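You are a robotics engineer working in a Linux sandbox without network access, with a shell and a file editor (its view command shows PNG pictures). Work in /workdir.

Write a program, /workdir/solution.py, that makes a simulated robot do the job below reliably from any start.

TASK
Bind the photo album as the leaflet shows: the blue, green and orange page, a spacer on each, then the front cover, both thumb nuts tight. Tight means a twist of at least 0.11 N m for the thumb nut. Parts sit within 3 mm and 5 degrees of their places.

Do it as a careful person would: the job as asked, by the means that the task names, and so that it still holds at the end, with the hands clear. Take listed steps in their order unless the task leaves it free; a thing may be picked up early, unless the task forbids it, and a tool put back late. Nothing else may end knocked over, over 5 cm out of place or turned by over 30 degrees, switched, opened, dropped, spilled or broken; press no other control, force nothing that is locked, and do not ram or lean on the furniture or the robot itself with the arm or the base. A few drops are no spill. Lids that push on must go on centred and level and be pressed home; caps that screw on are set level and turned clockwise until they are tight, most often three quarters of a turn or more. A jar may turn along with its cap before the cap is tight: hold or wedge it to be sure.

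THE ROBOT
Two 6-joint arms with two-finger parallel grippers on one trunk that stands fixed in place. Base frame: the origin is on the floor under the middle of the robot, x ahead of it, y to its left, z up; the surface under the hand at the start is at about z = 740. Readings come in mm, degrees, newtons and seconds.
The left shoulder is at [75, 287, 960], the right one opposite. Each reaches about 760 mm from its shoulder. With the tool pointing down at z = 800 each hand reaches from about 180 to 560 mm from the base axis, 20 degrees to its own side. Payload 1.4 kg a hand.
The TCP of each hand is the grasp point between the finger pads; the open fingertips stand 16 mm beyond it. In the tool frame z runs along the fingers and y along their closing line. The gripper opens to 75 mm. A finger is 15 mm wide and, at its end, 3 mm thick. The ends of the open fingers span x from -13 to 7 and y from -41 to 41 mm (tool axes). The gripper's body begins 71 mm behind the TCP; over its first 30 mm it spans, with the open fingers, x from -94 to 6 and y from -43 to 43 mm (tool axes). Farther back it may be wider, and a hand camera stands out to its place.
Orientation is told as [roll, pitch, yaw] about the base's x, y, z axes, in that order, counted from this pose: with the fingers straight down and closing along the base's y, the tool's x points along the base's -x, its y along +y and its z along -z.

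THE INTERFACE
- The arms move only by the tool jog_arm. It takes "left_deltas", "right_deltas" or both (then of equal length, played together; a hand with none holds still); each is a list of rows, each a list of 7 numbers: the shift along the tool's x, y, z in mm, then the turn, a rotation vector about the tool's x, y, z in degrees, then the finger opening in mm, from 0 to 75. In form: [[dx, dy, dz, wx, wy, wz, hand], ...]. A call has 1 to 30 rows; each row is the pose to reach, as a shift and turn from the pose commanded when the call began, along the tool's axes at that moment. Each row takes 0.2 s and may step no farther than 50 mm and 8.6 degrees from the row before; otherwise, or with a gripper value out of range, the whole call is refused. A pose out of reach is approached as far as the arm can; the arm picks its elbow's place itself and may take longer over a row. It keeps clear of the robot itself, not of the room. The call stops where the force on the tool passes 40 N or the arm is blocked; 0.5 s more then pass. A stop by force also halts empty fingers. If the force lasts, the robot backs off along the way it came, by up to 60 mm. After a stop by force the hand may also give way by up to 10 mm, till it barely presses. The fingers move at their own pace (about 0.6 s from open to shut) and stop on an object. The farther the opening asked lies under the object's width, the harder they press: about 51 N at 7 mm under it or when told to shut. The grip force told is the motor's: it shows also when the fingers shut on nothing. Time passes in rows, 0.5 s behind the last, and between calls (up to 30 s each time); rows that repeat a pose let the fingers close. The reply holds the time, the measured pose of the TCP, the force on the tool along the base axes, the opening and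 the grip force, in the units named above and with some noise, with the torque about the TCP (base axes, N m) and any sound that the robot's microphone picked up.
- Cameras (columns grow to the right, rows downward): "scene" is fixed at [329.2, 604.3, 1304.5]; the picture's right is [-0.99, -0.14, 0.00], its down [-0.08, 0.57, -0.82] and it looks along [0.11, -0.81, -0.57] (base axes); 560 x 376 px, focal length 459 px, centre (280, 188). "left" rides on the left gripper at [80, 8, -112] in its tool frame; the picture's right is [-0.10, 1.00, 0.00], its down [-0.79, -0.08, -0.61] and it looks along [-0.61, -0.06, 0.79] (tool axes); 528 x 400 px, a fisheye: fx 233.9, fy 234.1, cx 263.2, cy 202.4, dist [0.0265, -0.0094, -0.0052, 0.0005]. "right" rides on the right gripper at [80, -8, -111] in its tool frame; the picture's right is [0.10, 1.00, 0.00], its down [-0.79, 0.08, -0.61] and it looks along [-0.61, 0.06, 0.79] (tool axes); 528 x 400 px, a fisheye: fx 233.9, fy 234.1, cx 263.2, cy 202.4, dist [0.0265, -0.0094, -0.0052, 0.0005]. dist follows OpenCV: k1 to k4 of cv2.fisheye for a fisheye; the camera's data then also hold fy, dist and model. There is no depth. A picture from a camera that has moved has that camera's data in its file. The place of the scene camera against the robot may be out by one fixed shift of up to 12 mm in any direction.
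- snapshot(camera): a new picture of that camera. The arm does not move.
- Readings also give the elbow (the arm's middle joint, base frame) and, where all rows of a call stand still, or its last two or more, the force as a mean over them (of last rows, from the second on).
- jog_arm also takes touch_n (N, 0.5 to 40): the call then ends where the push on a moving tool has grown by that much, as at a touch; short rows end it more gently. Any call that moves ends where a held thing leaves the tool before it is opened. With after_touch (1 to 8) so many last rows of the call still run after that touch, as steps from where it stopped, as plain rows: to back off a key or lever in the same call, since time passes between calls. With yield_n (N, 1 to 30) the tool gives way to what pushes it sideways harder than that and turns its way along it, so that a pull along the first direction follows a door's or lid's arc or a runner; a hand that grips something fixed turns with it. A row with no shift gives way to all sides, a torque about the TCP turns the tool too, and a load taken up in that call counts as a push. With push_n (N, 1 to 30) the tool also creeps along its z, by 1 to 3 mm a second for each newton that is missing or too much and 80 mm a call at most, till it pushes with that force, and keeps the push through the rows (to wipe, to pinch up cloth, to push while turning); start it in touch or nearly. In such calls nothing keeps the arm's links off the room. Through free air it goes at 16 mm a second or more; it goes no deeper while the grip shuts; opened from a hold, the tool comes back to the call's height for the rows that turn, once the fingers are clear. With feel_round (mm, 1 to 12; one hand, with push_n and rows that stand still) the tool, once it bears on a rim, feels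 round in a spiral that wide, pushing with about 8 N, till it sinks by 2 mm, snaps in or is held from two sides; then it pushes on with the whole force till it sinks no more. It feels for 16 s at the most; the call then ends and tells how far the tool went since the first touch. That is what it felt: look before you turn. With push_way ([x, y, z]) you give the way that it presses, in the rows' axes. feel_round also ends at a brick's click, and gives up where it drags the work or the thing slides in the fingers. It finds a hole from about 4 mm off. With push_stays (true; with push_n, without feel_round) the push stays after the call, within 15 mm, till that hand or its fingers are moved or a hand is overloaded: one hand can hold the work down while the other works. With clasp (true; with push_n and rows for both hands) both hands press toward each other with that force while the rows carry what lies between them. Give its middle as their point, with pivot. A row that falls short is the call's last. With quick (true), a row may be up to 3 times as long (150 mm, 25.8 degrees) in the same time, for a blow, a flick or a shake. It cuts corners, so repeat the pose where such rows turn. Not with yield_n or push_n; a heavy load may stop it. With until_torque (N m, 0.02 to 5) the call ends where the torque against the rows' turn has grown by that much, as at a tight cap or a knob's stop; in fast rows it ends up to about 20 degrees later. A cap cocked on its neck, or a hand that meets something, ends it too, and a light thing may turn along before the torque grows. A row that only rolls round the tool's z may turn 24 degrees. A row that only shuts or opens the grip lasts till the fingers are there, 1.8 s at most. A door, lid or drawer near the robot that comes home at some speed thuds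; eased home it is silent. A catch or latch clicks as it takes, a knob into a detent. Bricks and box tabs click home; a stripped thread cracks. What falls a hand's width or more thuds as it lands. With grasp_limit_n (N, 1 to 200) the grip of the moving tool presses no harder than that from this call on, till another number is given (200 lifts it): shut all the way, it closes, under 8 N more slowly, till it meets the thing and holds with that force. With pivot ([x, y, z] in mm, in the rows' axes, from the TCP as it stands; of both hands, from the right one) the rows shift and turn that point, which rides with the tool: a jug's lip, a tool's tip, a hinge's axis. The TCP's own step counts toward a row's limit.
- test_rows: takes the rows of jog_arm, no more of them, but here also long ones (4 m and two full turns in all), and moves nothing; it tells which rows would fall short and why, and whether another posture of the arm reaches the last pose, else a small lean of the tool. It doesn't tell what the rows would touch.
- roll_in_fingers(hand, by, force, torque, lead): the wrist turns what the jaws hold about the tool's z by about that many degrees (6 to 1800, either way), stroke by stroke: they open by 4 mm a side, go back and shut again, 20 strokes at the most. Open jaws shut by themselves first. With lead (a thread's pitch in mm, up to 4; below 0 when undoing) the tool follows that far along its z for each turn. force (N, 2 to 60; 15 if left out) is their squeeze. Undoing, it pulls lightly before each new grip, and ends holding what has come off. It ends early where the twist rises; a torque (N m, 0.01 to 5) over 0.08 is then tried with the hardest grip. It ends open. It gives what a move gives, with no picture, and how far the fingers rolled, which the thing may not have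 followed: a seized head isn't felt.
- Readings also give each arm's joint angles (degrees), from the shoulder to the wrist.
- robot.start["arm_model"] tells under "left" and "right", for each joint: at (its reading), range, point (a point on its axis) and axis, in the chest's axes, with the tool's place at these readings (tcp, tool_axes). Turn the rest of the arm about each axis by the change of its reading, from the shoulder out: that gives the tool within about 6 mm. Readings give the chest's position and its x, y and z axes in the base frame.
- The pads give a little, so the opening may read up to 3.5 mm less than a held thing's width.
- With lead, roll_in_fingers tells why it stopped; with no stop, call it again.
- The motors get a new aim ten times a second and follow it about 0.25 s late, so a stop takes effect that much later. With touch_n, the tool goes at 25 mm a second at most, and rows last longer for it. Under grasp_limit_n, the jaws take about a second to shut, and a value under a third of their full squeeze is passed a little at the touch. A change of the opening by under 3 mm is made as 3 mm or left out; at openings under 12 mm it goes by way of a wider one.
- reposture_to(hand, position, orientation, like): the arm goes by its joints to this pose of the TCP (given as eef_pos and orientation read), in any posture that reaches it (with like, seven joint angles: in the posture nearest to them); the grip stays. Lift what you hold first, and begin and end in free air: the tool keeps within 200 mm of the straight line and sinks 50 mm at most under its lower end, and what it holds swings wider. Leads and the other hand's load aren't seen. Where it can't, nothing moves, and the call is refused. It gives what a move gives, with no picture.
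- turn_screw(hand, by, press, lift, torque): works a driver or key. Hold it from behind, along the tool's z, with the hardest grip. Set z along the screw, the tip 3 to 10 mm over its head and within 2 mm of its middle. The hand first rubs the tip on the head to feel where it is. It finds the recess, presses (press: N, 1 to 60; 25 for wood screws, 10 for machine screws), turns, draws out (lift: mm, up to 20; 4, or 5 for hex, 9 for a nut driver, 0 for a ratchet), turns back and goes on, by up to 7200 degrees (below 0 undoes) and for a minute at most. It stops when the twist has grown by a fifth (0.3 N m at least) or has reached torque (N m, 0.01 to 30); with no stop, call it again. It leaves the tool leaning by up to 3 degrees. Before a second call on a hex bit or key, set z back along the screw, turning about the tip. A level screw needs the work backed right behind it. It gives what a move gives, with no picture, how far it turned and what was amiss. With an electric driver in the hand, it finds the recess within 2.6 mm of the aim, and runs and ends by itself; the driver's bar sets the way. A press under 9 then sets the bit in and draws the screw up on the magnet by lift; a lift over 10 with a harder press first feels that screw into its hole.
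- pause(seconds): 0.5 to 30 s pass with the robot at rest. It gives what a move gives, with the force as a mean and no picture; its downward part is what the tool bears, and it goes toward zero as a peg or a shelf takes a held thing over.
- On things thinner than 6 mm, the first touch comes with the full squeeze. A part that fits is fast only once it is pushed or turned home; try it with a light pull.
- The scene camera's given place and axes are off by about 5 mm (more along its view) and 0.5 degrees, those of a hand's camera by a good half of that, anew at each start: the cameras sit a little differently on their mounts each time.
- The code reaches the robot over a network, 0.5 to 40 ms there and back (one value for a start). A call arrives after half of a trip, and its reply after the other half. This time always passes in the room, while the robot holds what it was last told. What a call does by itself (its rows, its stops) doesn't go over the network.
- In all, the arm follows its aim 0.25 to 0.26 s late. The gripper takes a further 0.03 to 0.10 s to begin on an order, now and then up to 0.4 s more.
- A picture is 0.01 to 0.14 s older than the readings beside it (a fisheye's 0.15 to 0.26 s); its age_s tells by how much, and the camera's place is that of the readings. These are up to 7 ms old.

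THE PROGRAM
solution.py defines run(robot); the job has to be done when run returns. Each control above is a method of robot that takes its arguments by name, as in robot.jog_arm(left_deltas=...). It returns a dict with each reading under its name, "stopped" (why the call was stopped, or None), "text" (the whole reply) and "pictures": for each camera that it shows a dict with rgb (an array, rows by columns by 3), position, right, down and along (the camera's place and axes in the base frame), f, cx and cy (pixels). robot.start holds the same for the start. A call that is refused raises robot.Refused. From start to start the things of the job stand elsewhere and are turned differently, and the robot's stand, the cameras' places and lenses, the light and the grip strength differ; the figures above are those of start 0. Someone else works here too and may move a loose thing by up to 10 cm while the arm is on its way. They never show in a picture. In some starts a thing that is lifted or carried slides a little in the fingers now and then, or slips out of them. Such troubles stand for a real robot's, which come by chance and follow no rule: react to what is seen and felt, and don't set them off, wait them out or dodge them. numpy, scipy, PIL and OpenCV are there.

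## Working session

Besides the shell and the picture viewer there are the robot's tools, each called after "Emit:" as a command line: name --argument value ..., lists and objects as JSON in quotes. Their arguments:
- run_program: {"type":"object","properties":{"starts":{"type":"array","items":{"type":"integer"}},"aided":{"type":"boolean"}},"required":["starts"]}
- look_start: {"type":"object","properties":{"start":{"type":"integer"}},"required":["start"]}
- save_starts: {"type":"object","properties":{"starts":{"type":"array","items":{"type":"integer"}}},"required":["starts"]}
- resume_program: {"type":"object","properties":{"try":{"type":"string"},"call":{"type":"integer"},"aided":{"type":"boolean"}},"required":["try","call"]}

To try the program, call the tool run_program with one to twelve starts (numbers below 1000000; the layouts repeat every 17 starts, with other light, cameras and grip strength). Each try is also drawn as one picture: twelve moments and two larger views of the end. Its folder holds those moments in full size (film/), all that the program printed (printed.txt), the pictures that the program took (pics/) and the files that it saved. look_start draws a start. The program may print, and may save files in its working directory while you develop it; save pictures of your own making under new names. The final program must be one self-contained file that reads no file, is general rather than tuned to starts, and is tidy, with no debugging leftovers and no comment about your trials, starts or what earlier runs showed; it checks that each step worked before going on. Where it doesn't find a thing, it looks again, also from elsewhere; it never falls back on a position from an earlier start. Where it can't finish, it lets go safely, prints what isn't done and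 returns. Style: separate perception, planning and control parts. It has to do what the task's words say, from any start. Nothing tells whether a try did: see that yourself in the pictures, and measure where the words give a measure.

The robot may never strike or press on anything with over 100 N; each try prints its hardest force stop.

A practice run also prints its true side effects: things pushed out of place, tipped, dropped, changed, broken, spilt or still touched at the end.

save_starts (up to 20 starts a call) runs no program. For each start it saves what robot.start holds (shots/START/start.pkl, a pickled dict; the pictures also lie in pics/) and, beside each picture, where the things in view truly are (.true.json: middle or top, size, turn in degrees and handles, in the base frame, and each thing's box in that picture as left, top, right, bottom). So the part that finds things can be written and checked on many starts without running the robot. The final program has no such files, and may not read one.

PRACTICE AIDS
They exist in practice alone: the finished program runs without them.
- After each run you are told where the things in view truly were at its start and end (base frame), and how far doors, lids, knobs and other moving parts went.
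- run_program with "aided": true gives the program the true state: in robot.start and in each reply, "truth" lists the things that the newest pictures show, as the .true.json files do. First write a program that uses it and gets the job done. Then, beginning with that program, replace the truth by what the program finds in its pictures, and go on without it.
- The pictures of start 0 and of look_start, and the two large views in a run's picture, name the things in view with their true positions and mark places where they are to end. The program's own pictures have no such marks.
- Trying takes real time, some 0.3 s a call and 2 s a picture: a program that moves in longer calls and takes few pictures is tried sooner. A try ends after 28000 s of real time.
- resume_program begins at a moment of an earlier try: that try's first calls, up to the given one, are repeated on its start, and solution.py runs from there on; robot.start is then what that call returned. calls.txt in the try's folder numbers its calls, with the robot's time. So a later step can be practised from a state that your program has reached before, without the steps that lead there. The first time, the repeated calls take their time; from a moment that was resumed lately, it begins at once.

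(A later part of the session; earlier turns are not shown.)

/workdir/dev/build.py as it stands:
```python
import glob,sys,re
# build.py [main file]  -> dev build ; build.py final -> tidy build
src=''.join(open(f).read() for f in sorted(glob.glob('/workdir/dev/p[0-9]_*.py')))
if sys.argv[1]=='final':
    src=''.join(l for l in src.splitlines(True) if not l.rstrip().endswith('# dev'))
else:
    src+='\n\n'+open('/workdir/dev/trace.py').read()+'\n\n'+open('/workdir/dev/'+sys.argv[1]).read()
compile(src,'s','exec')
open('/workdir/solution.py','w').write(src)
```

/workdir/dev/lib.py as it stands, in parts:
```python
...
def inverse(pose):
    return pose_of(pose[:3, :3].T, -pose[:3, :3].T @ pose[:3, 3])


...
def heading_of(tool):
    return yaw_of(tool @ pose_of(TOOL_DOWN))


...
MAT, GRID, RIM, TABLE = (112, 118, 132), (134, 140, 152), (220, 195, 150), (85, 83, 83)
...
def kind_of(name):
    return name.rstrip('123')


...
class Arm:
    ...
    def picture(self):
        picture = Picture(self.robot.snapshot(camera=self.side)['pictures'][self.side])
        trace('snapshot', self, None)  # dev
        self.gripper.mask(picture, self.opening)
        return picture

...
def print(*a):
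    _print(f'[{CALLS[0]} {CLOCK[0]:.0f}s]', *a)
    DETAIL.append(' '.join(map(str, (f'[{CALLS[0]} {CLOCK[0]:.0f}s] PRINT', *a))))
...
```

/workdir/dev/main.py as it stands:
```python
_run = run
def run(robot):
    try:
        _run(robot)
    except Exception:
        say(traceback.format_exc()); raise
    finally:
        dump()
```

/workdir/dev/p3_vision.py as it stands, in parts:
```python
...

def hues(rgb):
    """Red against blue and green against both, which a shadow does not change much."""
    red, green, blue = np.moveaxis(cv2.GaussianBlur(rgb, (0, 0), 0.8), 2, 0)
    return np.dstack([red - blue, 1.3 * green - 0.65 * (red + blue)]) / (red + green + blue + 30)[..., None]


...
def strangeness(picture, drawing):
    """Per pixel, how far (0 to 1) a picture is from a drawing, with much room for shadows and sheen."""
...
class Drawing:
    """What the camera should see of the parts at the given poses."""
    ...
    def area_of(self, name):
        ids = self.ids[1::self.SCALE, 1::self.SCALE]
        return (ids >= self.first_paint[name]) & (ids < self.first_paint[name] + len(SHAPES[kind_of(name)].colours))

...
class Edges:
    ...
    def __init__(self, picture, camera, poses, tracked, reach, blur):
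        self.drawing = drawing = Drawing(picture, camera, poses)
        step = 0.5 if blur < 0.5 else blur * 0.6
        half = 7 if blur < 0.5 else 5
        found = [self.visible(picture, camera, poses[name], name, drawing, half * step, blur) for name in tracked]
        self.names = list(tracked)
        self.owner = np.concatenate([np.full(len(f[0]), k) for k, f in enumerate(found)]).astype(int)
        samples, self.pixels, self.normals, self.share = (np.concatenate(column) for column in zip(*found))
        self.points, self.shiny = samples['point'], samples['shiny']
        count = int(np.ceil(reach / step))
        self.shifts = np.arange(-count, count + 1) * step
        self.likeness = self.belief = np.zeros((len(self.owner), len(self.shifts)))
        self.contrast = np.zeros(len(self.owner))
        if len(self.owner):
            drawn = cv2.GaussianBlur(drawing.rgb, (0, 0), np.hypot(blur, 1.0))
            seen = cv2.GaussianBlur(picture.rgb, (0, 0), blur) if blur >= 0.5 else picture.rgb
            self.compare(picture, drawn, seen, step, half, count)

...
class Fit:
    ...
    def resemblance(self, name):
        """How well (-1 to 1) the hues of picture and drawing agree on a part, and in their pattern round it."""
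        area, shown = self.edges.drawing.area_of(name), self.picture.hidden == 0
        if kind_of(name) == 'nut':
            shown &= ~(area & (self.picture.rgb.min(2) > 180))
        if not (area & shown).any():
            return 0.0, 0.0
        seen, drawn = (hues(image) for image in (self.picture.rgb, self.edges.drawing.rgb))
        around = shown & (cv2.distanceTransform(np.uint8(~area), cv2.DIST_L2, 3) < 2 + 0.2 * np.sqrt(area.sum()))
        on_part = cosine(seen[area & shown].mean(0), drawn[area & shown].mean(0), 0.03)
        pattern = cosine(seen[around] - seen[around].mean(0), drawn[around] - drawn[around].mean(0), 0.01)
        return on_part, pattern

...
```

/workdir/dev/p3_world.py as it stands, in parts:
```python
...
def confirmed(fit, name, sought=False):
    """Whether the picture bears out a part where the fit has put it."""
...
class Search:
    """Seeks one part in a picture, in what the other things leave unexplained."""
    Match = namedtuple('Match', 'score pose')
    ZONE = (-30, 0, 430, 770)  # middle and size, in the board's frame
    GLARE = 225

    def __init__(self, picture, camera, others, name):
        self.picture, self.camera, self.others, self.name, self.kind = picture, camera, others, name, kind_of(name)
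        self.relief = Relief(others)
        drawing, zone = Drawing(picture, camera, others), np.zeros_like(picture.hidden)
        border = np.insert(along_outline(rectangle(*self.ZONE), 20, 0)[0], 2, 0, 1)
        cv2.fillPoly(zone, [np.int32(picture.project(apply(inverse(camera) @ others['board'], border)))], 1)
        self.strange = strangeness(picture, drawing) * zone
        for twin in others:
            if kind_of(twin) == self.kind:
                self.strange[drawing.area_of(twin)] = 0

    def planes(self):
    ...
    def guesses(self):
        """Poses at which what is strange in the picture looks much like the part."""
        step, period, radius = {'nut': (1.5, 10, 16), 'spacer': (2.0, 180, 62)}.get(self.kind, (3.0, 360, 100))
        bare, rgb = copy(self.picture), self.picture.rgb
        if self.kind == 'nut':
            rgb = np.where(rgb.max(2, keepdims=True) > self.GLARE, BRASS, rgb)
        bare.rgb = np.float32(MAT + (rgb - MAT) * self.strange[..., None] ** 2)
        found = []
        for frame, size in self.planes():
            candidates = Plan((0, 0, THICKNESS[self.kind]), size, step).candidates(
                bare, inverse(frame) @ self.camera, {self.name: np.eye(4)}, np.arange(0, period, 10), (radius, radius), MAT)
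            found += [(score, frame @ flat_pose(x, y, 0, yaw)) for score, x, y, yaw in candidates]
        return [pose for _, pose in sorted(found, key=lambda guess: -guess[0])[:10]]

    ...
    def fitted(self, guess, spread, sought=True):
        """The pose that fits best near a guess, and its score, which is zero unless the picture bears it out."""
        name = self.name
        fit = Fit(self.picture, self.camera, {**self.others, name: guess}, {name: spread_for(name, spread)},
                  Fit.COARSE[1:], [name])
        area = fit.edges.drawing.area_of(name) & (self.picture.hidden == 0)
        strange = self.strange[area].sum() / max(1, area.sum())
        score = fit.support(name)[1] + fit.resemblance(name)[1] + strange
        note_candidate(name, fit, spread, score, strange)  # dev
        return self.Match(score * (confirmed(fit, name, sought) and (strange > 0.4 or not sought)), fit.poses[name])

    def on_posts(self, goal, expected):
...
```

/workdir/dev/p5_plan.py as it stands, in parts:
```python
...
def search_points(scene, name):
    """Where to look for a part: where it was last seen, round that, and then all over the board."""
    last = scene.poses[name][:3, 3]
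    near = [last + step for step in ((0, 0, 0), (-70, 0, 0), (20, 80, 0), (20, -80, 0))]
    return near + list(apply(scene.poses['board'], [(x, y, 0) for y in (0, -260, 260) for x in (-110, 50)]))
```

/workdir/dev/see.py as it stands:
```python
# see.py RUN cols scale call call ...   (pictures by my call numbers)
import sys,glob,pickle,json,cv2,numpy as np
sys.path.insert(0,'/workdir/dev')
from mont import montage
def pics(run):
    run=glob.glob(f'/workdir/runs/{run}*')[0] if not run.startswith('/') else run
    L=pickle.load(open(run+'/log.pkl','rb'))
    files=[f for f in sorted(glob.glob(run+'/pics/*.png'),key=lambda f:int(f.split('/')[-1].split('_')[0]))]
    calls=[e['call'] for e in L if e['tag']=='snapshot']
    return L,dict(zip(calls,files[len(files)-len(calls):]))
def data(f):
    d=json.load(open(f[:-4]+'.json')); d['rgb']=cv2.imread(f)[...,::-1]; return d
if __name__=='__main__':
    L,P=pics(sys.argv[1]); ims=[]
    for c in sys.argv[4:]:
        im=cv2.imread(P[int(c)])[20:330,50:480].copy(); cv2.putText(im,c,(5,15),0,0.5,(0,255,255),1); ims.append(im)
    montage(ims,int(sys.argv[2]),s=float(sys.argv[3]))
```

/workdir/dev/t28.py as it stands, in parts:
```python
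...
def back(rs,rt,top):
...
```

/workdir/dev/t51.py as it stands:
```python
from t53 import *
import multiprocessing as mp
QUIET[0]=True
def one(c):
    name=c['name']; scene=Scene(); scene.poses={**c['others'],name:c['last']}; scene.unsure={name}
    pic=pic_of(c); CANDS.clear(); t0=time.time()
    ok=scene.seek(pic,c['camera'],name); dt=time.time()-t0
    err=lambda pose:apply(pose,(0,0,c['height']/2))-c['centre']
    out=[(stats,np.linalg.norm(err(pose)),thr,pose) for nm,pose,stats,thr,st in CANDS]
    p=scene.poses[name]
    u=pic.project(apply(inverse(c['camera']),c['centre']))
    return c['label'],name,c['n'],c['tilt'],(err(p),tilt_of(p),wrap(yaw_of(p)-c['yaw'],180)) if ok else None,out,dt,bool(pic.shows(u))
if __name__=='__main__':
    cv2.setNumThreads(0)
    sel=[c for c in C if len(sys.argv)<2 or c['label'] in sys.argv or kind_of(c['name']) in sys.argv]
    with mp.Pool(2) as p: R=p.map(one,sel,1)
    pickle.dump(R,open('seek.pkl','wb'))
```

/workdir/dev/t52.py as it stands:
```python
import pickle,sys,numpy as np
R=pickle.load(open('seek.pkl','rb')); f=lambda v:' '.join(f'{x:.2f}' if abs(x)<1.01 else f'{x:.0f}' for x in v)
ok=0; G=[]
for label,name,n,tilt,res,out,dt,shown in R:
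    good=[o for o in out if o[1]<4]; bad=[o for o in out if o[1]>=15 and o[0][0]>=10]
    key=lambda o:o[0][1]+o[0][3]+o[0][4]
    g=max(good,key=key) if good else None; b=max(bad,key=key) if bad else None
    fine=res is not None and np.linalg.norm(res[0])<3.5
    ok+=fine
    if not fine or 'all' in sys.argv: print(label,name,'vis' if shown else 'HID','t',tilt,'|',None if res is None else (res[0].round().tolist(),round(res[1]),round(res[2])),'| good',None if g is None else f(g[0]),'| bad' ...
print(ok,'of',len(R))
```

View /workdir/m.png

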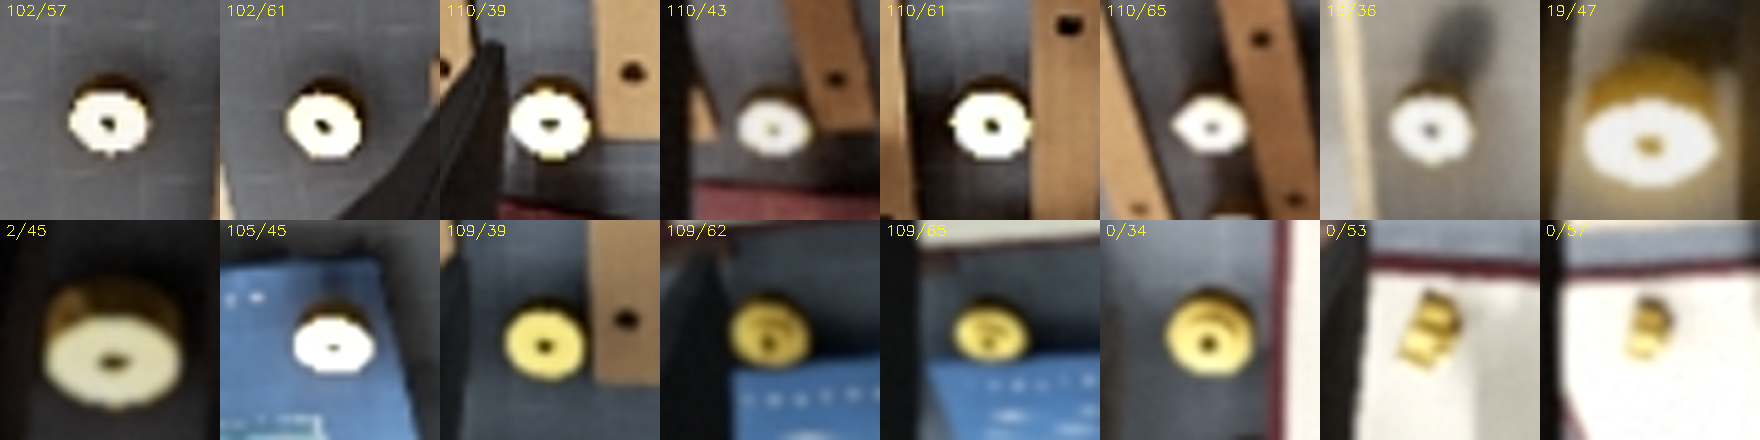

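```bash
cd /workdir/dev; export OMP_NUM_THREADS=1 OPENBLAS_NUM_THREADS=1; python - <<'E'
s=open('p3_vision.py').read()
s=s.replace('''        if kind_of(name) == 'nut':
            shown &= ~(area & (self.picture.rgb.min(2) > 180))
''','')
s=s.replace("seen, drawn = (hues(image) for image in (self.picture.rgb, self.edges.drawing.rgb))","seen, drawn = hues(self.edges.rgb), hues(self.edges.drawing.rgb)")
s=s.replace('''def hues(rgb):''','''def without_glare(rgb, where):
    """Gives brass that mirrors a lamp, and so looks white, its colour back."""
    glare = where * np.clip((rgb.min(2) - 130) / 70, 0, 1)
    return np.float32(rgb * (1 - glare[..., None] * (0, 0.15, 0.6)))


def hues(rgb):''')
s=s.replace('''        self.drawing = drawing = Drawing(picture, camera, poses)
        step =''','''        self.drawing = drawing = Drawing(picture, camera, poses)
        self.rgb = picture.rgb
        for name in tracked:
            if kind_of(name) == 'nut':
                self.rgb = without_glare(self.rgb, distance_to(drawing.area_of(name)) < reach)
        step =''')
s=s.replace("seen = cv2.GaussianBlur(picture.rgb, (0, 0), blur) if blur >= 0.5 else picture.rgb","seen = cv2.GaussianBlur(self.rgb, (0, 0), blur) if blur >= 0.5 else self.rgb")
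s=s.replace("(cv2.distanceTransform(np.uint8(~area), cv2.DIST_L2, 3) < 2 + 0.2 * np.sqrt(area.sum()))","(distance_to(area) < 2 + 0.2 * np.sqrt(area.sum()))")
s=s.replace('''def without_glare(''','''def distance_to(area):
    return cv2.distanceTransform(np.uint8(~area), cv2.DIST_L2, 3)


def without_glare(''')
open('p3_vision.py','w').write(s)
s=open('p3_world.py').read()
s=s.replace('''        self.strange = strangeness(picture, drawing) * zone
''','''        self.bare = copy(picture)
        if self.kind == 'nut':
            self.bare.rgb = without_glare(picture.rgb, distance_to(drawing.rgb.min(2) > 140) > 1)
        self.strange = strangeness(self.bare, drawing) * zone
''')
s=s.replace('''                self.strange[drawing.area_of(twin)] = 0
''','''                self.strange[distance_to(drawing.area_of(twin)) < 2] = 0
        self.bare.rgb = np.float32(MAT + (self.bare.rgb - MAT) * self.strange[..., None] ** 2)
''')
old=s[s.index("        bare, rgb = copy(self.picture)"):s.index("        found = []\n")]
s=s.replace(old,'').replace("                bare, inverse(frame)","                self.bare, inverse(frame)").replace("    GLARE = 225\n","")
open('p3_world.py','w').write(s)
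E
time python t51.py nut; python t52.py all
```

```text
1/39 nut2 vis t 0 | None | good None | bad ('34 0.39 0.95 0.62 0.59', 181) 6s
1/42 nut2 vis t 0 | None | good None | bad ('34 0.37 0.97 0.88 0.44', 238) 6s
1/45 nut2 HID t 0 | None | good None | bad ('27 0.52 0.94 0.60 0.92', 228) 6s
1/62 nut1 vis t 0 | None | good 51 0.57 0.98 0.81 0.38 | bad ('36 0.34 0.97 0.87 0.47', 220) 6s
1/65 nut1 vis t 0 | ([-71.0, -50.0, -13.0], 0, -57) | good 49 0.54 0.98 0.81 0.42 | bad ('17 0.47 0.94 0.84 0.97', 88) 6s
1/68 nut1 HID t 0 | None | good None | bad ('30 0.30 0.97 0.87 0.57', 214) 6s
0/34 nut2 vis t 180 | ([-1.0, 1.0, 0.0], 0, 6) | good 49 0.77 0.96 0.94 0.96 | bad ('51 0.38 0.97 0.76 0.97', 299) 6s
0/37 nut2 vis t 180 | ([-3.0, 1.0, 0.0], 0, 6) | good 50 0.69 0.96 0.87 0.96 | bad ('51 0.55 0.95 0.86 0.87', 52) 6s
0/40 nut2 vis t 180 | ([-2.0, 2.0, 0.0], 0, 6) | good 49 0.67 0.97 0.89 0.98 | bad ('50 0.43 0.97 0.83 0.88', 48) 6s
0/53 nut1 vis t 90 | None | good None | bad ('45 0.29 0.98 0.80 1.00', 346) 6s
0/57 nut1 vis t 90 | None | good None | bad ('47 0.25 0.97 0.74 1.00', 356) 6s
0/60 nut1 vis t 90 | None | good None | bad ('48 0.24 0.94 0.75 0.87', 256) 6s
102/36 nut2 vis t 0 | None | good None | bad ('36 0.33 0.97 0.83 0.96', 198) 6s
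102/40 nut2 vis t 0 | None | good None | bad ('45 0.26 0.97 0.77 1.00', 411) 6s
102/43 nut2 vis t 0 | None | good None | bad ('44 0.24 0.97 0.83 0.91', 219) 6s
102/57 nut1 vis t 0 | ([-1.0, 0.0, 0.0], 0, -2) | good 51 0.78 0.97 0.95 0.99 | bad ('51 0.46 0.97 0.89 0.87', 48) 6s
102/61 nut1 vis t 0 | ([-1.0, 0.0, 0.0], 0, -2) | good 50 0.76 0.98 0.95 0.98 | bad ('38 0.73 0.97 0.74 0.91', 558) 6s
102/64 nut1 vis t 0 | ([-0.0, 0.0, 0.0], 0, -2) | good 51 0.77 0.97 0.95 0.98 | bad ('40 0.73 0.97 0.72 0.92', 556) 6s
105/45 nut1 vis t 0 | ([-1.0, 0.0, 0.0], 0, -54) | good 50 0.71 0.96 0.92 0.97 | bad ('50 0.71 0.95 0.92 0.93', 42) 6s
105/48 nut1 vis t 0 | ([-1.0, -0.0, 0.0], 0, -54) | good 51 0.77 0.96 0.93 0.98 | bad ('51 0.73 0.95 0.92 0.95', 40) 6s
105/51 nut1 vis t 0 | ([-0.0, -0.0, 0.0], 0, -54) | good 46 0.80 0.97 0.94 0.99 | bad ('41 0.74 0.96 0.93 0.97', 43) 6s
109/39 nut2 vis t 0 | ([-1.0, -0.0, 0.0], 0, -19) | good 45 0.71 0.94 0.88 0.91 | bad ('39 0.69 0.92 0.71 0.82', 445) 6s
109/42 nut2 vis t 0 | ([-0.0, -1.0, 0.0], 0, -19) | good 49 0.67 0.96 0.92 0.94 | bad ('49 0.63 0.96 0.88 0.80', 55) 6s
109/46 nut2 vis t 0 | ([-1.0, -1.0, 0.0], 0, -19) | good 45 0.69 0.96 0.86 0.93 | bad ('33 0.64 0.83 0.65 0.81', 463) 6s
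109/62 nut1 vis t 180 | ([-4.0, 1.0, 0.0], 0, 27) | good 35 0.67 0.97 0.91 0.97 | bad ('31 0.55 0.96 0.89 0.89', 50) 6s
109/65 nut1 vis t 180 | ([-5.0, 1.0, 0.0], 0, 27) | good None | bad ('49 0.50 0.92 0.90 0.85', 58) 6s
109/68 nut1 vis t 180 | ([-3.0, 2.0, 0.0], 0, 27) | good None | bad ('38 0.52 0.92 0.88 0.94', 128) 6s
110/39 nut2 vis t 0 | ([0.0, 0.0, 0.0], 0, -16) | good 37 0.81 0.97 0.86 0.96 | bad ('33 0.61 0.97 0.75 0.90', 47) 6s
110/43 nut2 vis t 0 | ([0.0, 1.0, 0.0], 0, -16) | good 50 0.65 0.97 0.75 0.91 | bad ('49 0.65 0.97 0.70 0.76', 55) 6s
110/46 nut2 vis t 0 | ([-0.0, 0.0, 0.0], 0, -16) | good 51 0.75 0.96 0.86 0.84 | bad ('50 0.46 0.96 0.80 0.69', 50) 6s
110/61 nut1 vis t 0 | ([-1.0, 0.0, 0.0], 0, -15) | good 48 0.77 0.97 0.78 0.91 | bad ('49 0.47 0.97 0.68 0.74', 47) 6s
110/65 nut1 vis t 0 | ([-1.0, 0.0, 0.0], 0, -15) | good 46 0.65 0.98 0.71 0.89 | bad ('50 0.63 0.97 0.70 0.74', 55) 6s
110/68 nut1 vis t 0 | ([-1.0, -0.0, 0.0], 0, -15) | good 44 0.73 0.96 0.84 0.81 | bad ('51 0.33 0.79 0.63 0.91', 156) 6s
19/36 nut2 vis t 0 | ([1.0, 0.0, 0.0], 0, 0) | good 50 0.70 0.97 0.88 0.97 | bad ('38 0.35 0.97 0.74 0.94', 59) 6s
19/40 nut2 vis t 0 | ([1.0, 1.0, 0.0], 0, 0) | good 34 0.70 0.96 0.89 0.99 | bad ('30 0.48 0.96 0.83 0.94', 49) 6s
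19/47 nut2 vis t 0 | ([1.0, -0.0, 0.0], 0, 0) | good 37 0.74 0.98 0.63 1.00 | bad ('19 0.32 0.97 0.83 1.00', 89) 6s
19/54 nut1 vis t 0 | None | good None | bad ('45 0.26 0.96 0.78 0.96', 386) 6s
19/57 nut1 vis t 0 | None | good None | bad ('35 0.33 0.98 0.90 0.70', 261) 5s
19/60 nut1 vis t 0 | ([-1.0, -1.0, 0.0], 0, -25) | good 40 0.48 0.97 0.64 0.83 | bad ('51 0.22 0.93 0.65 0.82', 369) 6s
2/34 nut2 vis t 0 | ([-0.0, 0.0, 0.0], 0, 0) | good 51 0.62 0.94 0.84 0.99 | bad ('50 0.42 0.93 0.79 0.92', 48) 6s
2/38 nut2 vis t 0 | ([-0.0, 1.0, 0.0], 0, 0) | good 38 0.66 0.97 0.86 1.00 | bad ('31 0.47 0.97 0.76 0.97', 49) 6s
2/45 nut2 vis t 0 | ([1.0, 1.0, 0.0], 0, 0) | good 35 0.83 0.97 0.75 0.99 | bad ('28 0.40 0.95 0.55 0.90', 61) 5s
2/51 nut1 HID t 180 | None | good 9 0.58 0.96 0.78 0.88 | bad ('11 0.70 0.95 0.64 0.92', 182) 5s
2/55 nut1 vis t 180 | ([-3.0, 2.0, 0.0], 0, 7) | good 52 0.75 0.98 0.90 0.95 | bad ('50 0.46 0.98 0.86 0.89', 52) 5s
2/58 nut1 vis t 180 | ([-2.0, 2.0, 0.0], 0, 7) | good 51 0.73 0.98 0.90 0.94 | bad ('49 0.43 0.97 0.83 0.87', 50) 6s
36/34 nut2 vis t 0 | ([-1.0, 0.0, 0.0], 0, 0) | good 51 0.78 0.96 0.91 0.93 | bad ('50 0.42 0.94 0.80 0.80', 47) 6s
36/38 nut2 vis t 0 | ([-0.0, 1.0, 0.0], 0, 0) | good 41 0.79 0.97 0.91 0.95 | bad ('36 0.48 0.97 0.79 0.86', 48) 6s
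36/49 nut2 vis t 0 | ([0.0, 0.0, 0.0], 0, 0) | good 35 0.90 0.97 0.83 0.89 | bad ('34 0.57 0.94 0.83 0.56', 357) 6s
36/57 nut1 vis t 0 | ([1.0, -0.0, 0.0], 0, -2) | good 50 0.78 0.97 0.93 0.96 | bad ('37 0.34 0.95 0.87 0.84', 218) 6s
36/60 nut1 vis t 0 | ([0.0, -0.0, 0.0], 0, -2) | good 51 0.80 0.97 0.94 0.96 | bad ('47 0.29 0.94 0.68 0.86', 72) 6s
36/72 nut1 vis t 0 | ([1.0, 0.0, 0.0], 0, -2) | good 27 0.80 0.97 0.94 0.96 | bad ('19 0.59 0.97 0.91 0.92', 45) 6s
33 of 51
real	2m30.771s
user	4m52.416s
sys	0m0.916s
```

```bash
cd /workdir/dev; export OMP_NUM_THREADS=1 OPENBLAS_NUM_THREADS=1; python - <<'E'
s=open('p3_world.py').read()
s=s.replace('''        return self.Match(score * (confirmed(fit, name, sought) and (strange > 0.4 or not sought)), fit.poses[name])
''','''        near = np.linalg.norm((fit.poses[name] - self.camera)[:3, 3]) < self.RANGE
        return self.Match(score * (near and confirmed(fit, name, sought) and (strange > 0.4 or not sought)), fit.poses[name])
''').replace("""in the board's frame
""","""in the board's frame
    RANGE = 400.0
""",1)
open('p3_world.py','w').write(s)
s=open('p5_plan.py').read()
s=s.replace("((0, 0, 0), (-70, 0, 0), (20, 80, 0), (20, -80, 0))","((60, 0, 0), (40, 90, 0), (40, -90, 0), (-20, 0, 0))").replace("for x in (-110, 50)]","for x in (-40, 120)]")
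s=s.replace('''    """Where to look for a part: where''','''    """Where to look for a part, with the fingertips a little beyond it: where''')
open('p5_plan.py','w').write(s)
E
grep -n "RANGE" p3_world.py; python build.py main.py
```

```text
78:    RANGE = 400.0
132:        near = np.linalg.norm((fit.poses[name] - self.camera)[:3, 3]) < self.RANGE
```

Emit:
run_program --starts '[178,181,184,173,179,186]' --aided true

```text
start 178: the program ran to its end; ended at 889 s after 412 calls; force stops 0; side effects: none; picture: runs/018_start178/film.png
truly, at the start (base frame, mm): album page middle [512.0, 80.0, 762.0], turned -90.0 degrees; album spacer middle [364.0, -55.0, 753.0], turned -90.0 degrees; album page middle [512.0, 285.0, 762.0], turned -90.0 degrees; album spacer middle [364.0, -105.0, 753.0], turned -90.0 degrees; album page middle [362.0, 285.0, 762.0], turned -90.0 degrees; album spacer middle [364.0, -155.0, 753.0], turned -90.0 degrees; front cover middle [505.0, -96.0, 763.0], turned 78.0 degrees; thumb nut middle [329.0, -215.0, 755.0], turned -90.0 degrees; thumb nut middle [389.0, -215.0, 755.0], turned -90.0 degrees; back cover middle [364.0, 80.0, 775.0], turned -90.0 degrees; photo album project board middle [434.0, 70.0, 748.0], turned -90.0 degrees; yellow rainbow t-shirt middle [544.0, -449.0, 773.0], its own corners (two of the hem, then the upper outer ends) [[478.0, -452.0, 741.0], [534.0, -454.0, 741.0], [572.0, -547.0, 741.0], [487.0, -371.0, 746.0]], the middle of its top edge [627.0, -455.0, 742.0], 20% lying open
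truly, at the end (base frame, mm): album page middle [365.0, 80.0, 759.0], turned -90.0 degrees; album spacer middle [365.0, 144.0, 760.0], turned -90.0 degrees; album page middle [365.0, 80.0, 771.0], turned -90.0 degrees; album spacer middle [365.0, 144.0, 772.0], turned -90.0 degrees; album page middle [364.0, 80.0, 783.0], turned -90.0 degrees; album spacer middle [366.0, 144.0, 784.0], turned -90.0 degrees; front cover middle [364.0, 80.0, 796.0], turned -91.0 degrees; thumb nut middle [332.0, 145.0, 799.0], turned -145.0 degrees; thumb nut middle [398.0, 144.0, 799.0], turned -133.0 degrees; yellow rainbow t-shirt middle [544.0, -449.0, 773.0], its own corners (two of the hem, then the upper outer ends) [[478.0, -452.0, 741.0], [534.0, -454.0, 741.0], [572.0, -547.0, 741.0], [487.0, -371.0, 746.0]], the middle of its top edge [627.0, -455.0, 742.0], 20% lying open; back cover middle [364.0, 80.0, 775.0], turned -91.0 degrees; photo album project board middle [434.0, 70.0, 748.0], turned -90.0 degrees
[412 890s] The album is bound.

start 181: the program ran to its end; ended at 866 s after 414 calls; force stops 0; side effects: none; picture: runs/018_start181/film.png
truly, at the start (base frame, mm): album page middle [512.0, -20.0, 762.0], turned -90.0 degrees; album spacer middle [364.0, -155.0, 753.0], turned -90.0 degrees; album page middle [512.0, 185.0, 762.0], turned -90.0 degrees; album spacer middle [364.0, -205.0, 753.0], turned -90.0 degrees; album page middle [362.0, 185.0, 762.0], turned -90.0 degrees; album spacer middle [364.0, -255.0, 753.0], turned -90.0 degrees; front cover middle [512.0, -210.0, 763.0], turned -90.0 degrees; thumb nut middle [314.0, -332.0, 755.0], turned -165.0 degrees; thumb nut middle [403.0, -328.0, 755.0], turned -172.0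 degrees; back cover middle [364.0, -20.0, 775.0], turned -90.0 degrees; photo album project board middle [434.0, -30.0, 748.0], turned -90.0 degrees
truly, at the end (base frame, mm): album page middle [365.0, -21.0, 759.0], turned -90.0 degrees; album spacer middle [365.0, 44.0, 760.0], turned -90.0 degrees; album page middle [365.0, -20.0, 771.0], turned -90.0 degrees; album spacer middle [366.0, 44.0, 772.0], turned -90.0 degrees; album page middle [364.0, -20.0, 783.0], turned -90.0 degrees; front cover middle [365.0, -21.0, 796.0], turned -91.0 degrees; thumb nut middle [332.0, 44.0, 799.0], turned -178.0 degrees; thumb nut middle [398.0, 44.0, 799.0], turned -149.0 degrees; yellow rainbow t-shirt middle [544.0, -549.0, 773.0], its own corners (two of the hem, then the upper outer ends) [[478.0, -552.0, 741.0], [534.0, -554.0, 741.0], [572.0, -648.0, 741.0], [486.0, -471.0, 746.0]], the middle of its top edge [627.0, -555.0, 742.0], 20% lying open; back cover middle [364.0, -20.0, 775.0], turned -91.0 degrees; photo album project board middle [434.0, -30.0, 748.0], turned -90.0 degrees
[414 866s] The album is bound.

start 184: the program ran to its end; ended at 816 s after 376 calls; force stops 0; side effects: none; picture: runs/018_start184/film.png
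truly, at the start (base frame, mm): album page middle [462.0, 30.0, 762.0], turned -90.0 degrees; album spacer middle [314.0, -105.0, 753.0], turned -90.0 degrees; album page middle [462.0, 235.0, 762.0], turned -90.0 degrees; album spacer middle [314.0, -155.0, 753.0], turned -90.0 degrees; album page middle [312.0, 235.0, 762.0], turned -90.0 degrees; album spacer middle [314.0, -205.0, 753.0], turned -90.0 degrees; front cover middle [473.0, -173.0, 763.0], turned 65.0 degrees; thumb nut middle [279.0, -265.0, 755.0], turned -90.0 degrees; thumb nut middle [339.0, -265.0, 755.0], turned -90.0 degrees; back cover middle [314.0, 30.0, 775.0], turned -90.0 degrees; photo album project board middle [384.0, 20.0, 748.0], turned -90.0 degrees; photo album leaflet middle [671.0, 47.0, 873.0], turned -90.0 degrees
truly, at the end (base frame, mm): album page middle [315.0, 29.0, 759.0], turned -91.0 degrees; album spacer middle [315.0, 93.0, 760.0], turned -91.0 degrees; album page middle [316.0, 30.0, 771.0], turned -90.0 degrees; album spacer middle [315.0, 93.0, 772.0], turned -90.0 degrees; album page middle [315.0, 29.0, 783.0], turned -90.0 degrees; album spacer middle [316.0, 93.0, 784.0], turned -90.0 degrees; front cover middle [316.0, 30.0, 796.0], turned -90.0 degrees; thumb nut middle [282.0, 94.0, 799.0], turned -79.0 degrees; thumb nut middle [348.0, 93.0, 799.0], turned -77.0 degrees; yellow rainbow t-shirt middle [494.0, -499.0, 773.0], its own corners (two of the hem, then the upper outer ends) [[428.0, -502.0, 741.0], [484.0, -504.0, 741.0], [522.0, -597.0, 741.0], [436.0, -421.0, 746.0]], the middle of its top edge [577.0, -505.0, 742.0], 20% lying open; back cover middle [314.0, 30.0, 775.0], turned -91.0 degrees; photo album project board middle [384.0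, 20.0, 748.0], turned -90.0 degrees
[376 816s] The album is bound.

start 173: the program ran to its end; ended at 900 s after 414 calls; force stops 0; side effects: none; picture: runs/018_start173/film.png
truly, at the start (base frame, mm): album page middle [562.0, 80.0, 762.0], turned -90.0 degrees; album spacer middle [414.0, -55.0, 753.0], turned -90.0 degrees; album page middle [562.0, 285.0, 762.0], turned -90.0 degrees; album spacer middle [414.0, -105.0, 753.0], turned -90.0 degrees; album page middle [412.0, 285.0, 762.0], turned -90.0 degrees; album spacer middle [414.0, -155.0, 753.0], turned -90.0 degrees; front cover middle [562.0, -110.0, 763.0], turned -90.0 degrees; thumb nut middle [379.0, -215.0, 755.0], turned -90.0 degrees; thumb nut middle [454.0, -198.0, 755.0], turned 169.0 degrees; back cover middle [414.0, 80.0, 775.0], turned -90.0 degrees; photo album project board middle [484.0, 70.0, 748.0], turned -90.0 degrees
truly, at the end (base frame, mm): album page middle [415.0, 80.0, 759.0], turned -90.0 degrees; album spacer middle [415.0, 144.0, 760.0], turned -90.0 degrees; album page middle [415.0, 80.0, 771.0], turned -90.0 degrees; album spacer middle [416.0, 144.0, 772.0], turned -90.0 degrees; album page middle [414.0, 80.0, 783.0], turned -90.0 degrees; front cover middle [415.0, 80.0, 796.0], turned -91.0 degrees; thumb nut middle [382.0, 144.0, 799.0], turned -131.0 degrees; thumb nut middle [448.0, 144.0, 799.0], turned 124.0 degrees; yellow rainbow t-shirt middle [594.0, -449.0, 773.0], its own corners (two of the hem, then the upper outer ends) [[528.0, -452.0, 741.0], [584.0, -454.0, 741.0], [622.0, -547.0, 741.0], [537.0, -371.0, 746.0]], the middle of its top edge [677.0, -455.0, 742.0], 20% lying open; back cover middle [414.0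, 80.0, 775.0], turned -91.0 degrees; photo album project board middle [484.0, 70.0, 748.0], turned -90.0 degrees
[414 900s] The album is bound.

start 179: the program ran to its end; ended at 876 s after 405 calls; force stops 0; side effects: none; picture: runs/018_start179/film.png
truly, at the start (base frame, mm): album page middle [562.0, 80.0, 762.0], turned -90.0 degrees; album spacer middle [414.0, -55.0, 753.0], turned -90.0 degrees; album page middle [562.0, 285.0, 762.0], turned -90.0 degrees; album spacer middle [414.0, -105.0, 753.0], turned -90.0 degrees; album page middle [412.0, 285.0, 762.0], turned -90.0 degrees; album spacer middle [414.0, -155.0, 753.0], turned -90.0 degrees; front cover middle [562.0, -110.0, 763.0], turned -90.0 degrees; thumb nut middle [387.0, -205.0, 755.0], turned 149.0 degrees; thumb nut middle [439.0, -215.0, 755.0], turned -90.0 degrees; back cover middle [414.0, 80.0, 775.0], turned -90.0 degrees; photo album project board middle [484.0, 70.0, 748.0], turned -90.0 degrees; yellow rainbow t-shirt middle [594.0, -449.0, 773.0], its own corners (two of the hem, then the upper outer ends) [[528.0, -452.0, 741.0], [584.0, -454.0, 741.0], [622.0, -548.0, 741.0], [536.0, -371.0, 746.0]], the middle of its top edge [677.0, -455.0, 742.0], 20% lying open; photo album leaflet middle [780.0, 151.0, 873.0], turned -89.0 degrees
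truly, at the end (base frame, mm): album page middle [414.0, 79.0, 759.0], turned -91.0 degrees; album spacer middle [414.0, 144.0, 760.0], turned -91.0 degrees; album page middle [414.0, 79.0, 771.0], turned -91.0 degrees; album spacer middle [414.0, 144.0, 772.0], turned -91.0 degrees; album page middle [413.0, 80.0, 783.0], turned -91.0 degrees; album spacer middle [415.0, 144.0, 784.0], turned -92.0 degrees; front cover middle [413.0, 80.0, 796.0], turned -92.0 degrees; thumb nut middle [382.0, 144.0, 799.0], turned 114.0 degrees; thumb nut middle [448.0, 143.0, 799.0], turned -140.0 degrees; yellow rainbow t-shirt middle [594.0, -449.0, 773.0], its own corners (two of the hem, then the upper outer ends) [[528.0, -452.0, 741.0], [584.0, -454.0, 741.0], [622.0, -548.0, 741.0], [536.0, -371.0, 746.0]], the middle of its top edge [677.0, -455.0, 742.0], 20% lying open; back cover middle [414.0, 80.0, 775.0], turned -91.0 degrees
[405 876s] The album is bound.

start 186: the program ran to its end; ended at 811 s after 386 calls; force stops 0; side effects: none; picture: runs/018_start186/film.png
truly, at the start (base frame, mm): album page middle [462.0, 30.0, 762.0], turned -90.0 degrees; album spacer middle [314.0, -105.0, 753.0], turned -90.0 degrees; album page middle [462.0, 235.0, 762.0], turned -90.0 degrees; album spacer middle [314.0, -155.0, 753.0], turned -90.0 degrees; album page middle [312.0, 235.0, 762.0], turned -90.0 degrees; album spacer middle [314.0, -205.0, 753.0], turned -90.0 degrees; front cover middle [462.0, -160.0, 763.0], turned -90.0 degrees; thumb nut middle [296.0, -275.0, 755.0], turned -67.0 degrees; thumb nut middle [339.0, -265.0, 755.0], turned -90.0 degrees; back cover middle [314.0, 30.0, 775.0], turned -90.0 degrees; photo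 album project board middle [384.0, 20.0, 748.0], turned -90.0 degrees; photo album leaflet middle [655.0, 68.0, 873.0], turned -89.0 degrees
truly, at the end (base frame, mm): album page middle [315.0, 29.0, 759.0], turned -90.0 degrees; album spacer middle [316.0, 94.0, 760.0], turned -90.0 degrees; album page middle [315.0, 29.0, 771.0], turned -90.0 degrees; album spacer middle [315.0, 93.0, 772.0], turned -90.0 degrees; album page middle [314.0, 29.0, 783.0], turned -91.0 degrees; album spacer middle [315.0, 93.0, 784.0], turned -91.0 degrees; front cover middle [314.0, 29.0, 796.0], turned -91.0 degrees; thumb nut middle [282.0, 94.0, 799.0], turned -52.0 degrees; thumb nut middle [348.0, 93.0, 799.0], turned -61.0 degrees; yellow rainbow t-shirt middle [494.0, -499.0, 773.0], its own corners (two of the hem, then the upper outer ends) [[428.0, -502.0, 741.0], [484.0, -504.0, 741.0], [522.0, -597.0, 741.0], [437.0, -421.0, 746.0]], the middle of its top edge [577.0, -505.0, 742.0], 20% lying open; back cover middle [314.0, 30.0, 775.0], turned -91.0 degrees
[54 103s] Trying to put on spacer1: spacer1 is not where it should be
[386 811s] The album is bound.
```

```bash
cd /workdir/runs; grep -n -A22 "put on spacer1" 018_start186/detail.txt | head -60 | cut -c1-220; grep -h -E "SLID|CAUGHT|tight \[|STOP|SOUND" 018_*/detail.txt | grep -v "STOP.*torque" | cut -c1-200 | head -70
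```

```text
47:[51 92s] ===== put on spacer1
48-[51 92s] carry right 0.84 direct [306.48  89.81 756.  ] -2.21 lean 7.0 heading -2.33 -2.21
49-[53 103s]     settled [ 0.1   0.06  0.68 -0.57  0.    0.03] sag [ 0.08  0.05  0.54 -0.46  0.    0.03] [ 0.6 -0.9 -0.3]
50-[54 103s]   look r cam [-4.  -0.5  2.2  0.1 -0.   0.2] room 1280 0.61 | spacer1 [ 0.3 -1.7  0.   0.   0.   1.4] [105.     0.09  -0.43  -0.08] UNSEEN
51-[54 103s]   look r cam [-4.1 -0.5  2.2  0.1 -0.   0.2] room 1273 0.61 | spacer1 [-18.    6.9  -0.2   0.    0.1   0.9] [105.     0.22  -0.24  -0.06] UNSEEN
52:[54 103s] PRINT Trying to put on spacer1: spacer1 is not where it should be
53:[57 108s] ===== put on spacer1
54-[59 110s]   look r cam [ 0.1  1.   0.2  0.1 -0.2 -0.1] room 1434 0.71
55-[59 110s]   candidate spacer1 [325.33 -80.9  749.81] -1.73 1.62 [71.    0.76  0.93  0.94  0.92]
56-[59 110s]   candidate spacer1 [325.33 -80.93 749.8 ] -1.81 1.62 [71.    0.76  0.93  0.94  0.92]
57-[59 110s]   candidate spacer1 [326.63 -80.68 749.02] -1.46 0.01 [71.    0.74  0.93  0.94  0.92]
58-[59 110s]   candidate spacer1 [325.43 -80.8  749.54] -1.79 1.75 [71.    0.76  0.93  0.94  0.93]
59-[59 110s]   candidate spacer1 [326.59 -80.65 749.02] -1.46 0.01 [71.    0.74  0.93  0.94  0.92]
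60-[59 110s]   candidate spacer1 [330.94 -79.38 743.39] -1.82 1.27 [65.    0.79  0.93  0.92  0.96]
61-[59 110s]   candidate spacer1 [326.84 -80.65 749.01] -1.46 0.01 [71.    0.74  0.93  0.94  0.93]
62-[59 110s]   candidate spacer1 [324.37 -81.26 751.51] -1.62 0.81 [71.    0.76  0.93  0.93  0.9 ]
63-[59 110s]   candidate spacer1 [297.63 -88.95 784.65] -1.27 0.98 [71.    0.53  0.9   0.75  0.68]
64-[59 110s]   candidate spacer1 [326.63 -80.65 749.02] -1.42 0.01 [71.    0.74  0.93  0.94  0.92]
65-[59 110s]   candidate spacer1 [331.12 -79.37 743.38] -1.63 0.97 [65.    0.79  0.93  0.91  0.95]
66-[59 110s]   candidate spacer1 [331.12 -79.34 743.36] -1.73 1.13 [65.    0.79  0.93  0.91  0.96]
67-[59 110s]   candidate spacer1 [326.85 -80.69 749.  ] -1.52 0.0 [71.    0.74  0.93  0.94  0.93]
68-[59 110s]   candidate spacer1 [330.14 -79.61 744.29] -1.66 1.27 [65.    0.8   0.93  0.92  0.95]
69-[59 110s]   candidate spacer1 [310.6  -88.76 782.88] -0.39 4.39 [71.    0.62  0.91  0.84  0.76]
70-[59 110s]   candidate spacer1 [326.76 -80.7  749.01] -1.47 0.01 [71.    0.74  0.93  0.94  0.93]
71-[59 110s]   candidate spacer1 [333.44 -79.96 745.22] -0.16 4.96 [65.    0.71  0.93  0.87  0.95]
72-[59 110s]   candidate spacer1 [310.36 -90.68 790.7 ] 4.49 22.49 [71.    0.58  0.92  0.73  0.79]
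73-[59 110s]   candidate spacer1 [328.82 -80.71 748.98] -1.38 0.01 [71.    0.66  0.93  0.93  0.93]
74-[59 110s]   candidate spacer1 [313.02 -79.56 746.32] -1.27 0.95 [71.    0.49  0.92  0.77  0.81]
75-[59 110s]   candidate spacer1 [310.87 -80.29 749.  ] -1.37 0.0 [71.    0.47  0.91  0.72  0.77]
[87 173s] CAUGHT 1 [ 0.06 -0.14 24.83  0.06 -0.06 25.41]
[133 268s] CAUGHT 1 [-0.38  0.02 21.55 -0.38 -0.19 21.46]
[195 391s] CAUGHT 1 [ 0.24 -0.08  9.88  0.24 -0.14  9.68]
[305 650s] tight [-0.01 -0.01] [0.11 0.13 0.13 0.21 0.21]
[395 869s] tight [-0.03  0.01] [0.02 0.08 0.12 0.22 0.27]
[410 894s] tight [0.03 0.03] [-0.07  0.2   0.22]
[95 191s] CAUGHT 1 [-0.43 -0.2  22.7  -0.42 -0.41 22.57]
[118 238s] CAUGHT 1 [ 0.03  0.42 22.09  0.03  0.32 22.09]
[304 653s] tight [ 0.02 -0.02] [0.14 0.18 0.18 0.21 0.15 0.06 0.08 0.26 0.28]
[393 860s] tight [-0.01  0.03] [0.08 0.15 0.25 0.21]
[408 883s] tight [0.01 0.01] [ 0.16 -0.09  0.06  0.3   0.4 ]
[64 118s] CAUGHT 1 [ 0.36 -0.42 33.64  0.35 -0.83 33.66]
[90 181s] CAUGHT 1 [ 0.38 -0.08 25.46  0.38 -0.12 25.58]
[130 263s] CAUGHT 1 [-0.1   0.23 22.   -0.11 -0.06 21.98]
[218 447s] CAUGHT 1 [0.24 1.54 0.47 0.24 1.4  0.3 ]
[301 644s] tight [0.01 0.02] [0.06 0.1  0.16 0.27 0.22]
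[389 849s] tight [0.08 0.04] [0.07 0.12 0.14 0.17 0.33]
[401 869s] tight [0.01 0.03] [0.17 0.24]
[45 78s] CAUGHT 1 [ 0.21  0.69 37.64  0.2   0.6  37.89]
[72 127s] CAUGHT 1 [ 0.65  0.4  35.39  0.65  0.24 35.37]
[127 247s] CAUGHT 1 [ 0.31 -0.31 22.16  0.31 -0.33 22.36]
[151 294s] CAUGHT 1 [-0.59 -0.21 11.7  -0.61 -0.54 11.19]
[203 403s] CAUGHT 1 [0.86 0.8  2.47 0.86 0.76 2.52]
[296 607s] tight [0.   0.04] [0.05 0.14 0.11 0.15 0.27 0.23]
[396 836s] tight [ 0.03 -0.01] [0.11 0.15 0.2  0.23]
[410 858s] tight [0.   0.04] [0.21 0.25]
[43 78s] CAUGHT 1 [-0.59  0.57 36.77 -0.59  0.62 36.72]
[97 191s] CAUGHT 1 [-0.64  1.13 22.04 -0.64  1.12 21.45]
[174 350s] CAUGHT 1 [ 0.62  0.58 11.3   0.62  0.48 11.12]
[215 452s] CAUGHT 1 [0.68 1.54 0.35 0.68 1.31 0.33]
[283 613s] tight [0.01 0.02] [0.12 0.07 0.18 0.2  0.23]
[359 788s] tight [-0.01 -0.01] [0.02 0.13 0.18 0.15 0.32 0.48]
[372 809s] tight [0.   0.03] [0.22 0.18 0.26]
[76 154s] CAUGHT 1 [ 0.21  0.36 34.81  0.22  0.54 34.84]
[102 206s] CAUGHT 1 [-0.51 -0.37 25.35 -0.53 -0.85 25.13]
[129 260s] CAUGHT 1 [ 0.32  0.37 22.2   0.3  -0.1  21.84]
[157 317s] CAUGHT 1 [-0.41 -0.05 12.75 -0.4   0.16 12.46]
[185 375s] CAUGHT 1 [ 0.24  0.41 10.3   0.25  0.64  9.91]
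[289 598s] tight [-0.01 -0.01] [0.2  0.23]
[367 780s] tight [-0.03 -0.02] [-0.    0.11  0.35  0.23]
[382 804s] tight [-0.02 -0.02] [0.18 0.2  0.3 ]
```

View /workdir/runs/018_start186/film.png

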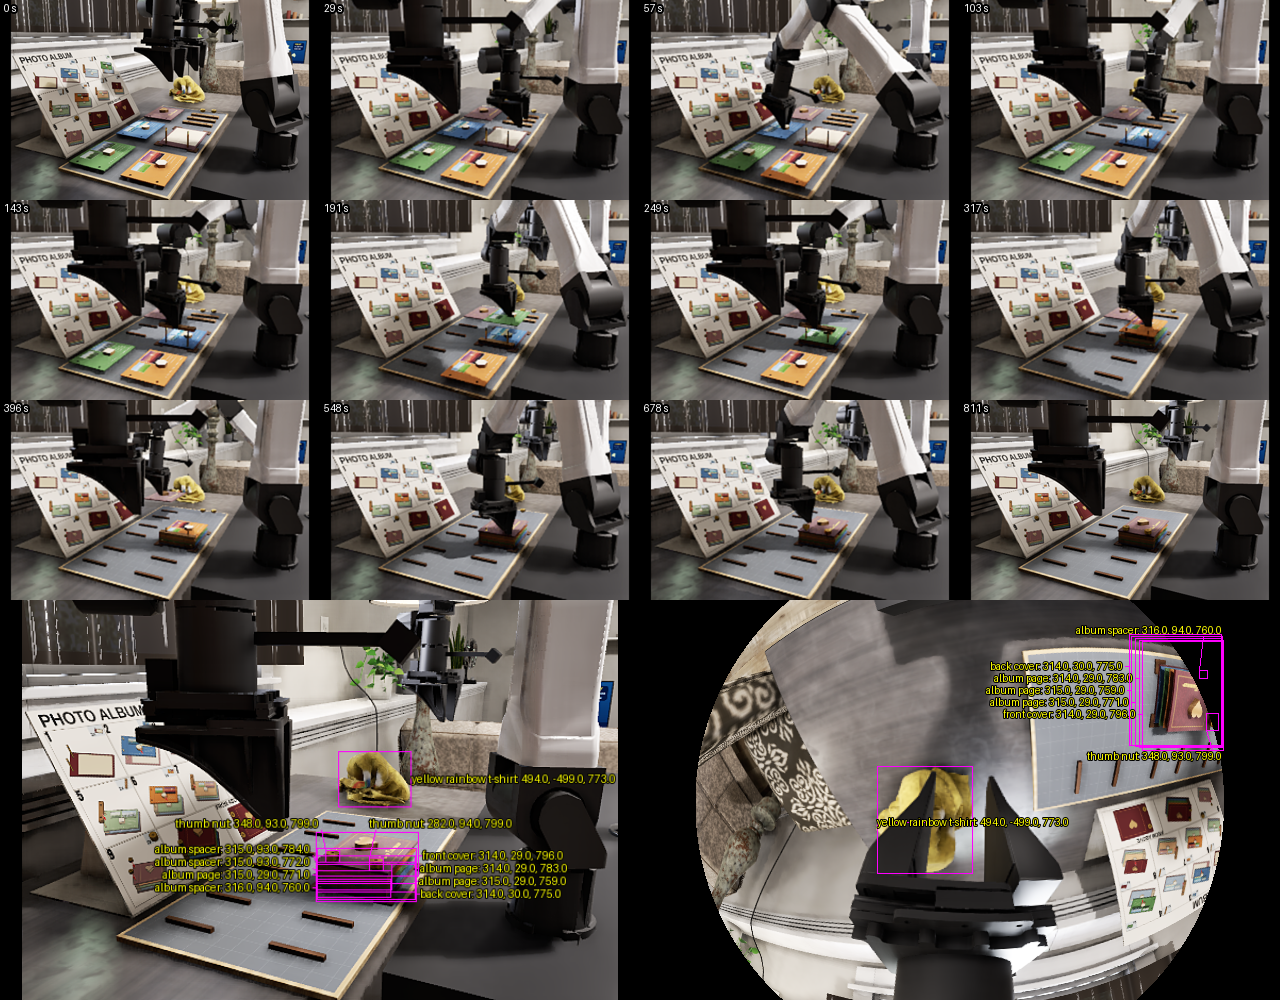

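```bash
cd /workdir/dev; export OMP_NUM_THREADS=1 OPENBLAS_NUM_THREADS=1; cat > t56.py <<'E'
from ana import *
import re
for run in sorted(glob.glob(f'/workdir/runs/{sys.argv[1]}*')):
    L=pickle.load(open(run+'/log.pkl','rb'))
    for line in open(run+'/detail.txt'):
        m=re.match(r'\[(\d+) .*\] tight \[(.*)\] \[(.*)\]',line)
        if not m: continue
        end=int(m[1]); n=len(m[3].split()); out=[]
        for e in L:
            if e['tag']=='jog' and end-n-2<=e['call']<=end+1 and e['call']!=end-n-1:
                c=[t for t in e['reply'].get('truth',[]) if 'nut' in t['name'] and np.linalg.norm(t['centre'][:2]-e['pose'][:2,3])<15]
                out.append(f"{heading_of(e['pose']):.0f}/{c[0]['yaw'] if c else 999:.0f}/{e['reply'][e['side']+'_ft_torque'][2]:.2f}")
        print(run[-3:],' '.join(out))
E
python t56.py 018 | cut -c8-
```

```text
173 54/-90/-0.01 48/-90/0.00 42/-96/0.10 34/-104/0.12 26/-112/0.12 18/-119/0.20 10/-123/0.20 8/-123/0.04
173 54/145/-0.03 48/146/0.03 41/145/0.01 34/144/0.07 26/138/0.11 18/130/0.21 11/124/0.26 9/124/0.03
173 54/-123/0.03 48/-123/0.00 40/-123/-0.04 34/-124/0.23 26/-131/0.25 25/-131/0.03
178 54/999/0.02 48/999/0.01 41/999/0.14 34/999/0.18 26/999/0.18 18/999/0.21 10/999/0.15 1/999/0.06 -7/999/0.08 -13/999/0.26 -21/999/0.28 -23/999/0.01
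178 55/999/-0.01 48/999/0.03 42/999/0.09 34/999/0.16 27/999/0.26 19/999/0.22 17/999/0.00
178 54/999/0.01 48/999/-0.02 42/999/0.17 32/999/-0.08 25/999/0.07 19/999/0.31 11/999/0.41 8/999/0.03
179 55/160/0.01 49/160/-0.01 42/155/0.07 34/999/0.11 26/999/0.17 19/999/0.29 11/999/0.24 10/999/0.02
179 54/-103/0.08 48/999/0.08 41/-109/0.13 34/-117/0.18 27/999/0.20 19/999/0.23 11/999/0.39 9/999/0.04
179 54/999/0.01 48/127/0.01 42/121/0.19 35/114/0.26 33/114/0.02
181 39/999/0.00 34/-124/-0.11 27/-129/0.07 19/-136/0.16 11/-144/0.13 4/999/0.17 -4/999/0.29 -12/999/0.25 -13/999/0.03
181 39/999/0.03 33/999/0.13 27/999/0.12 19/999/0.16 11/999/0.21 4/999/0.24 2/999/0.02
181 39/-165/0.00 33/-165/0.07 28/-170/0.23 20/-177/0.27 18/-178/0.00
184 40/-29/0.01 33/-30/0.09 27/-36/0.13 19/-44/0.08 11/-52/0.20 4/-59/0.21 -4/-67/0.25 -6/-67/0.04
184 39/-44/-0.01 33/-44/-0.03 26/-44/0.01 19/-49/0.12 11/-56/0.17 3/-64/0.14 -4/-70/0.31 -12/-77/0.47 -14/-77/0.00
184 39/-67/0.00 33/-67/0.02 27/-72/0.23 20/-79/0.20 11/-79/0.27 10/-79/0.04
186 40/-26/-0.01 34/-27/0.10 28/-33/0.19 20/-40/0.22 19/-40/0.01
186 39/-41/-0.03 33/-41/-0.05 25/-41/-0.03 18/-47/0.08 11/-54/0.32 3/-61/0.21 2/-61/0.04
186 39/-40/-0.02 33/-40/-0.04 26/-40/0.16 19/-45/0.18 12/-51/0.28 9/-52/0.01
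```

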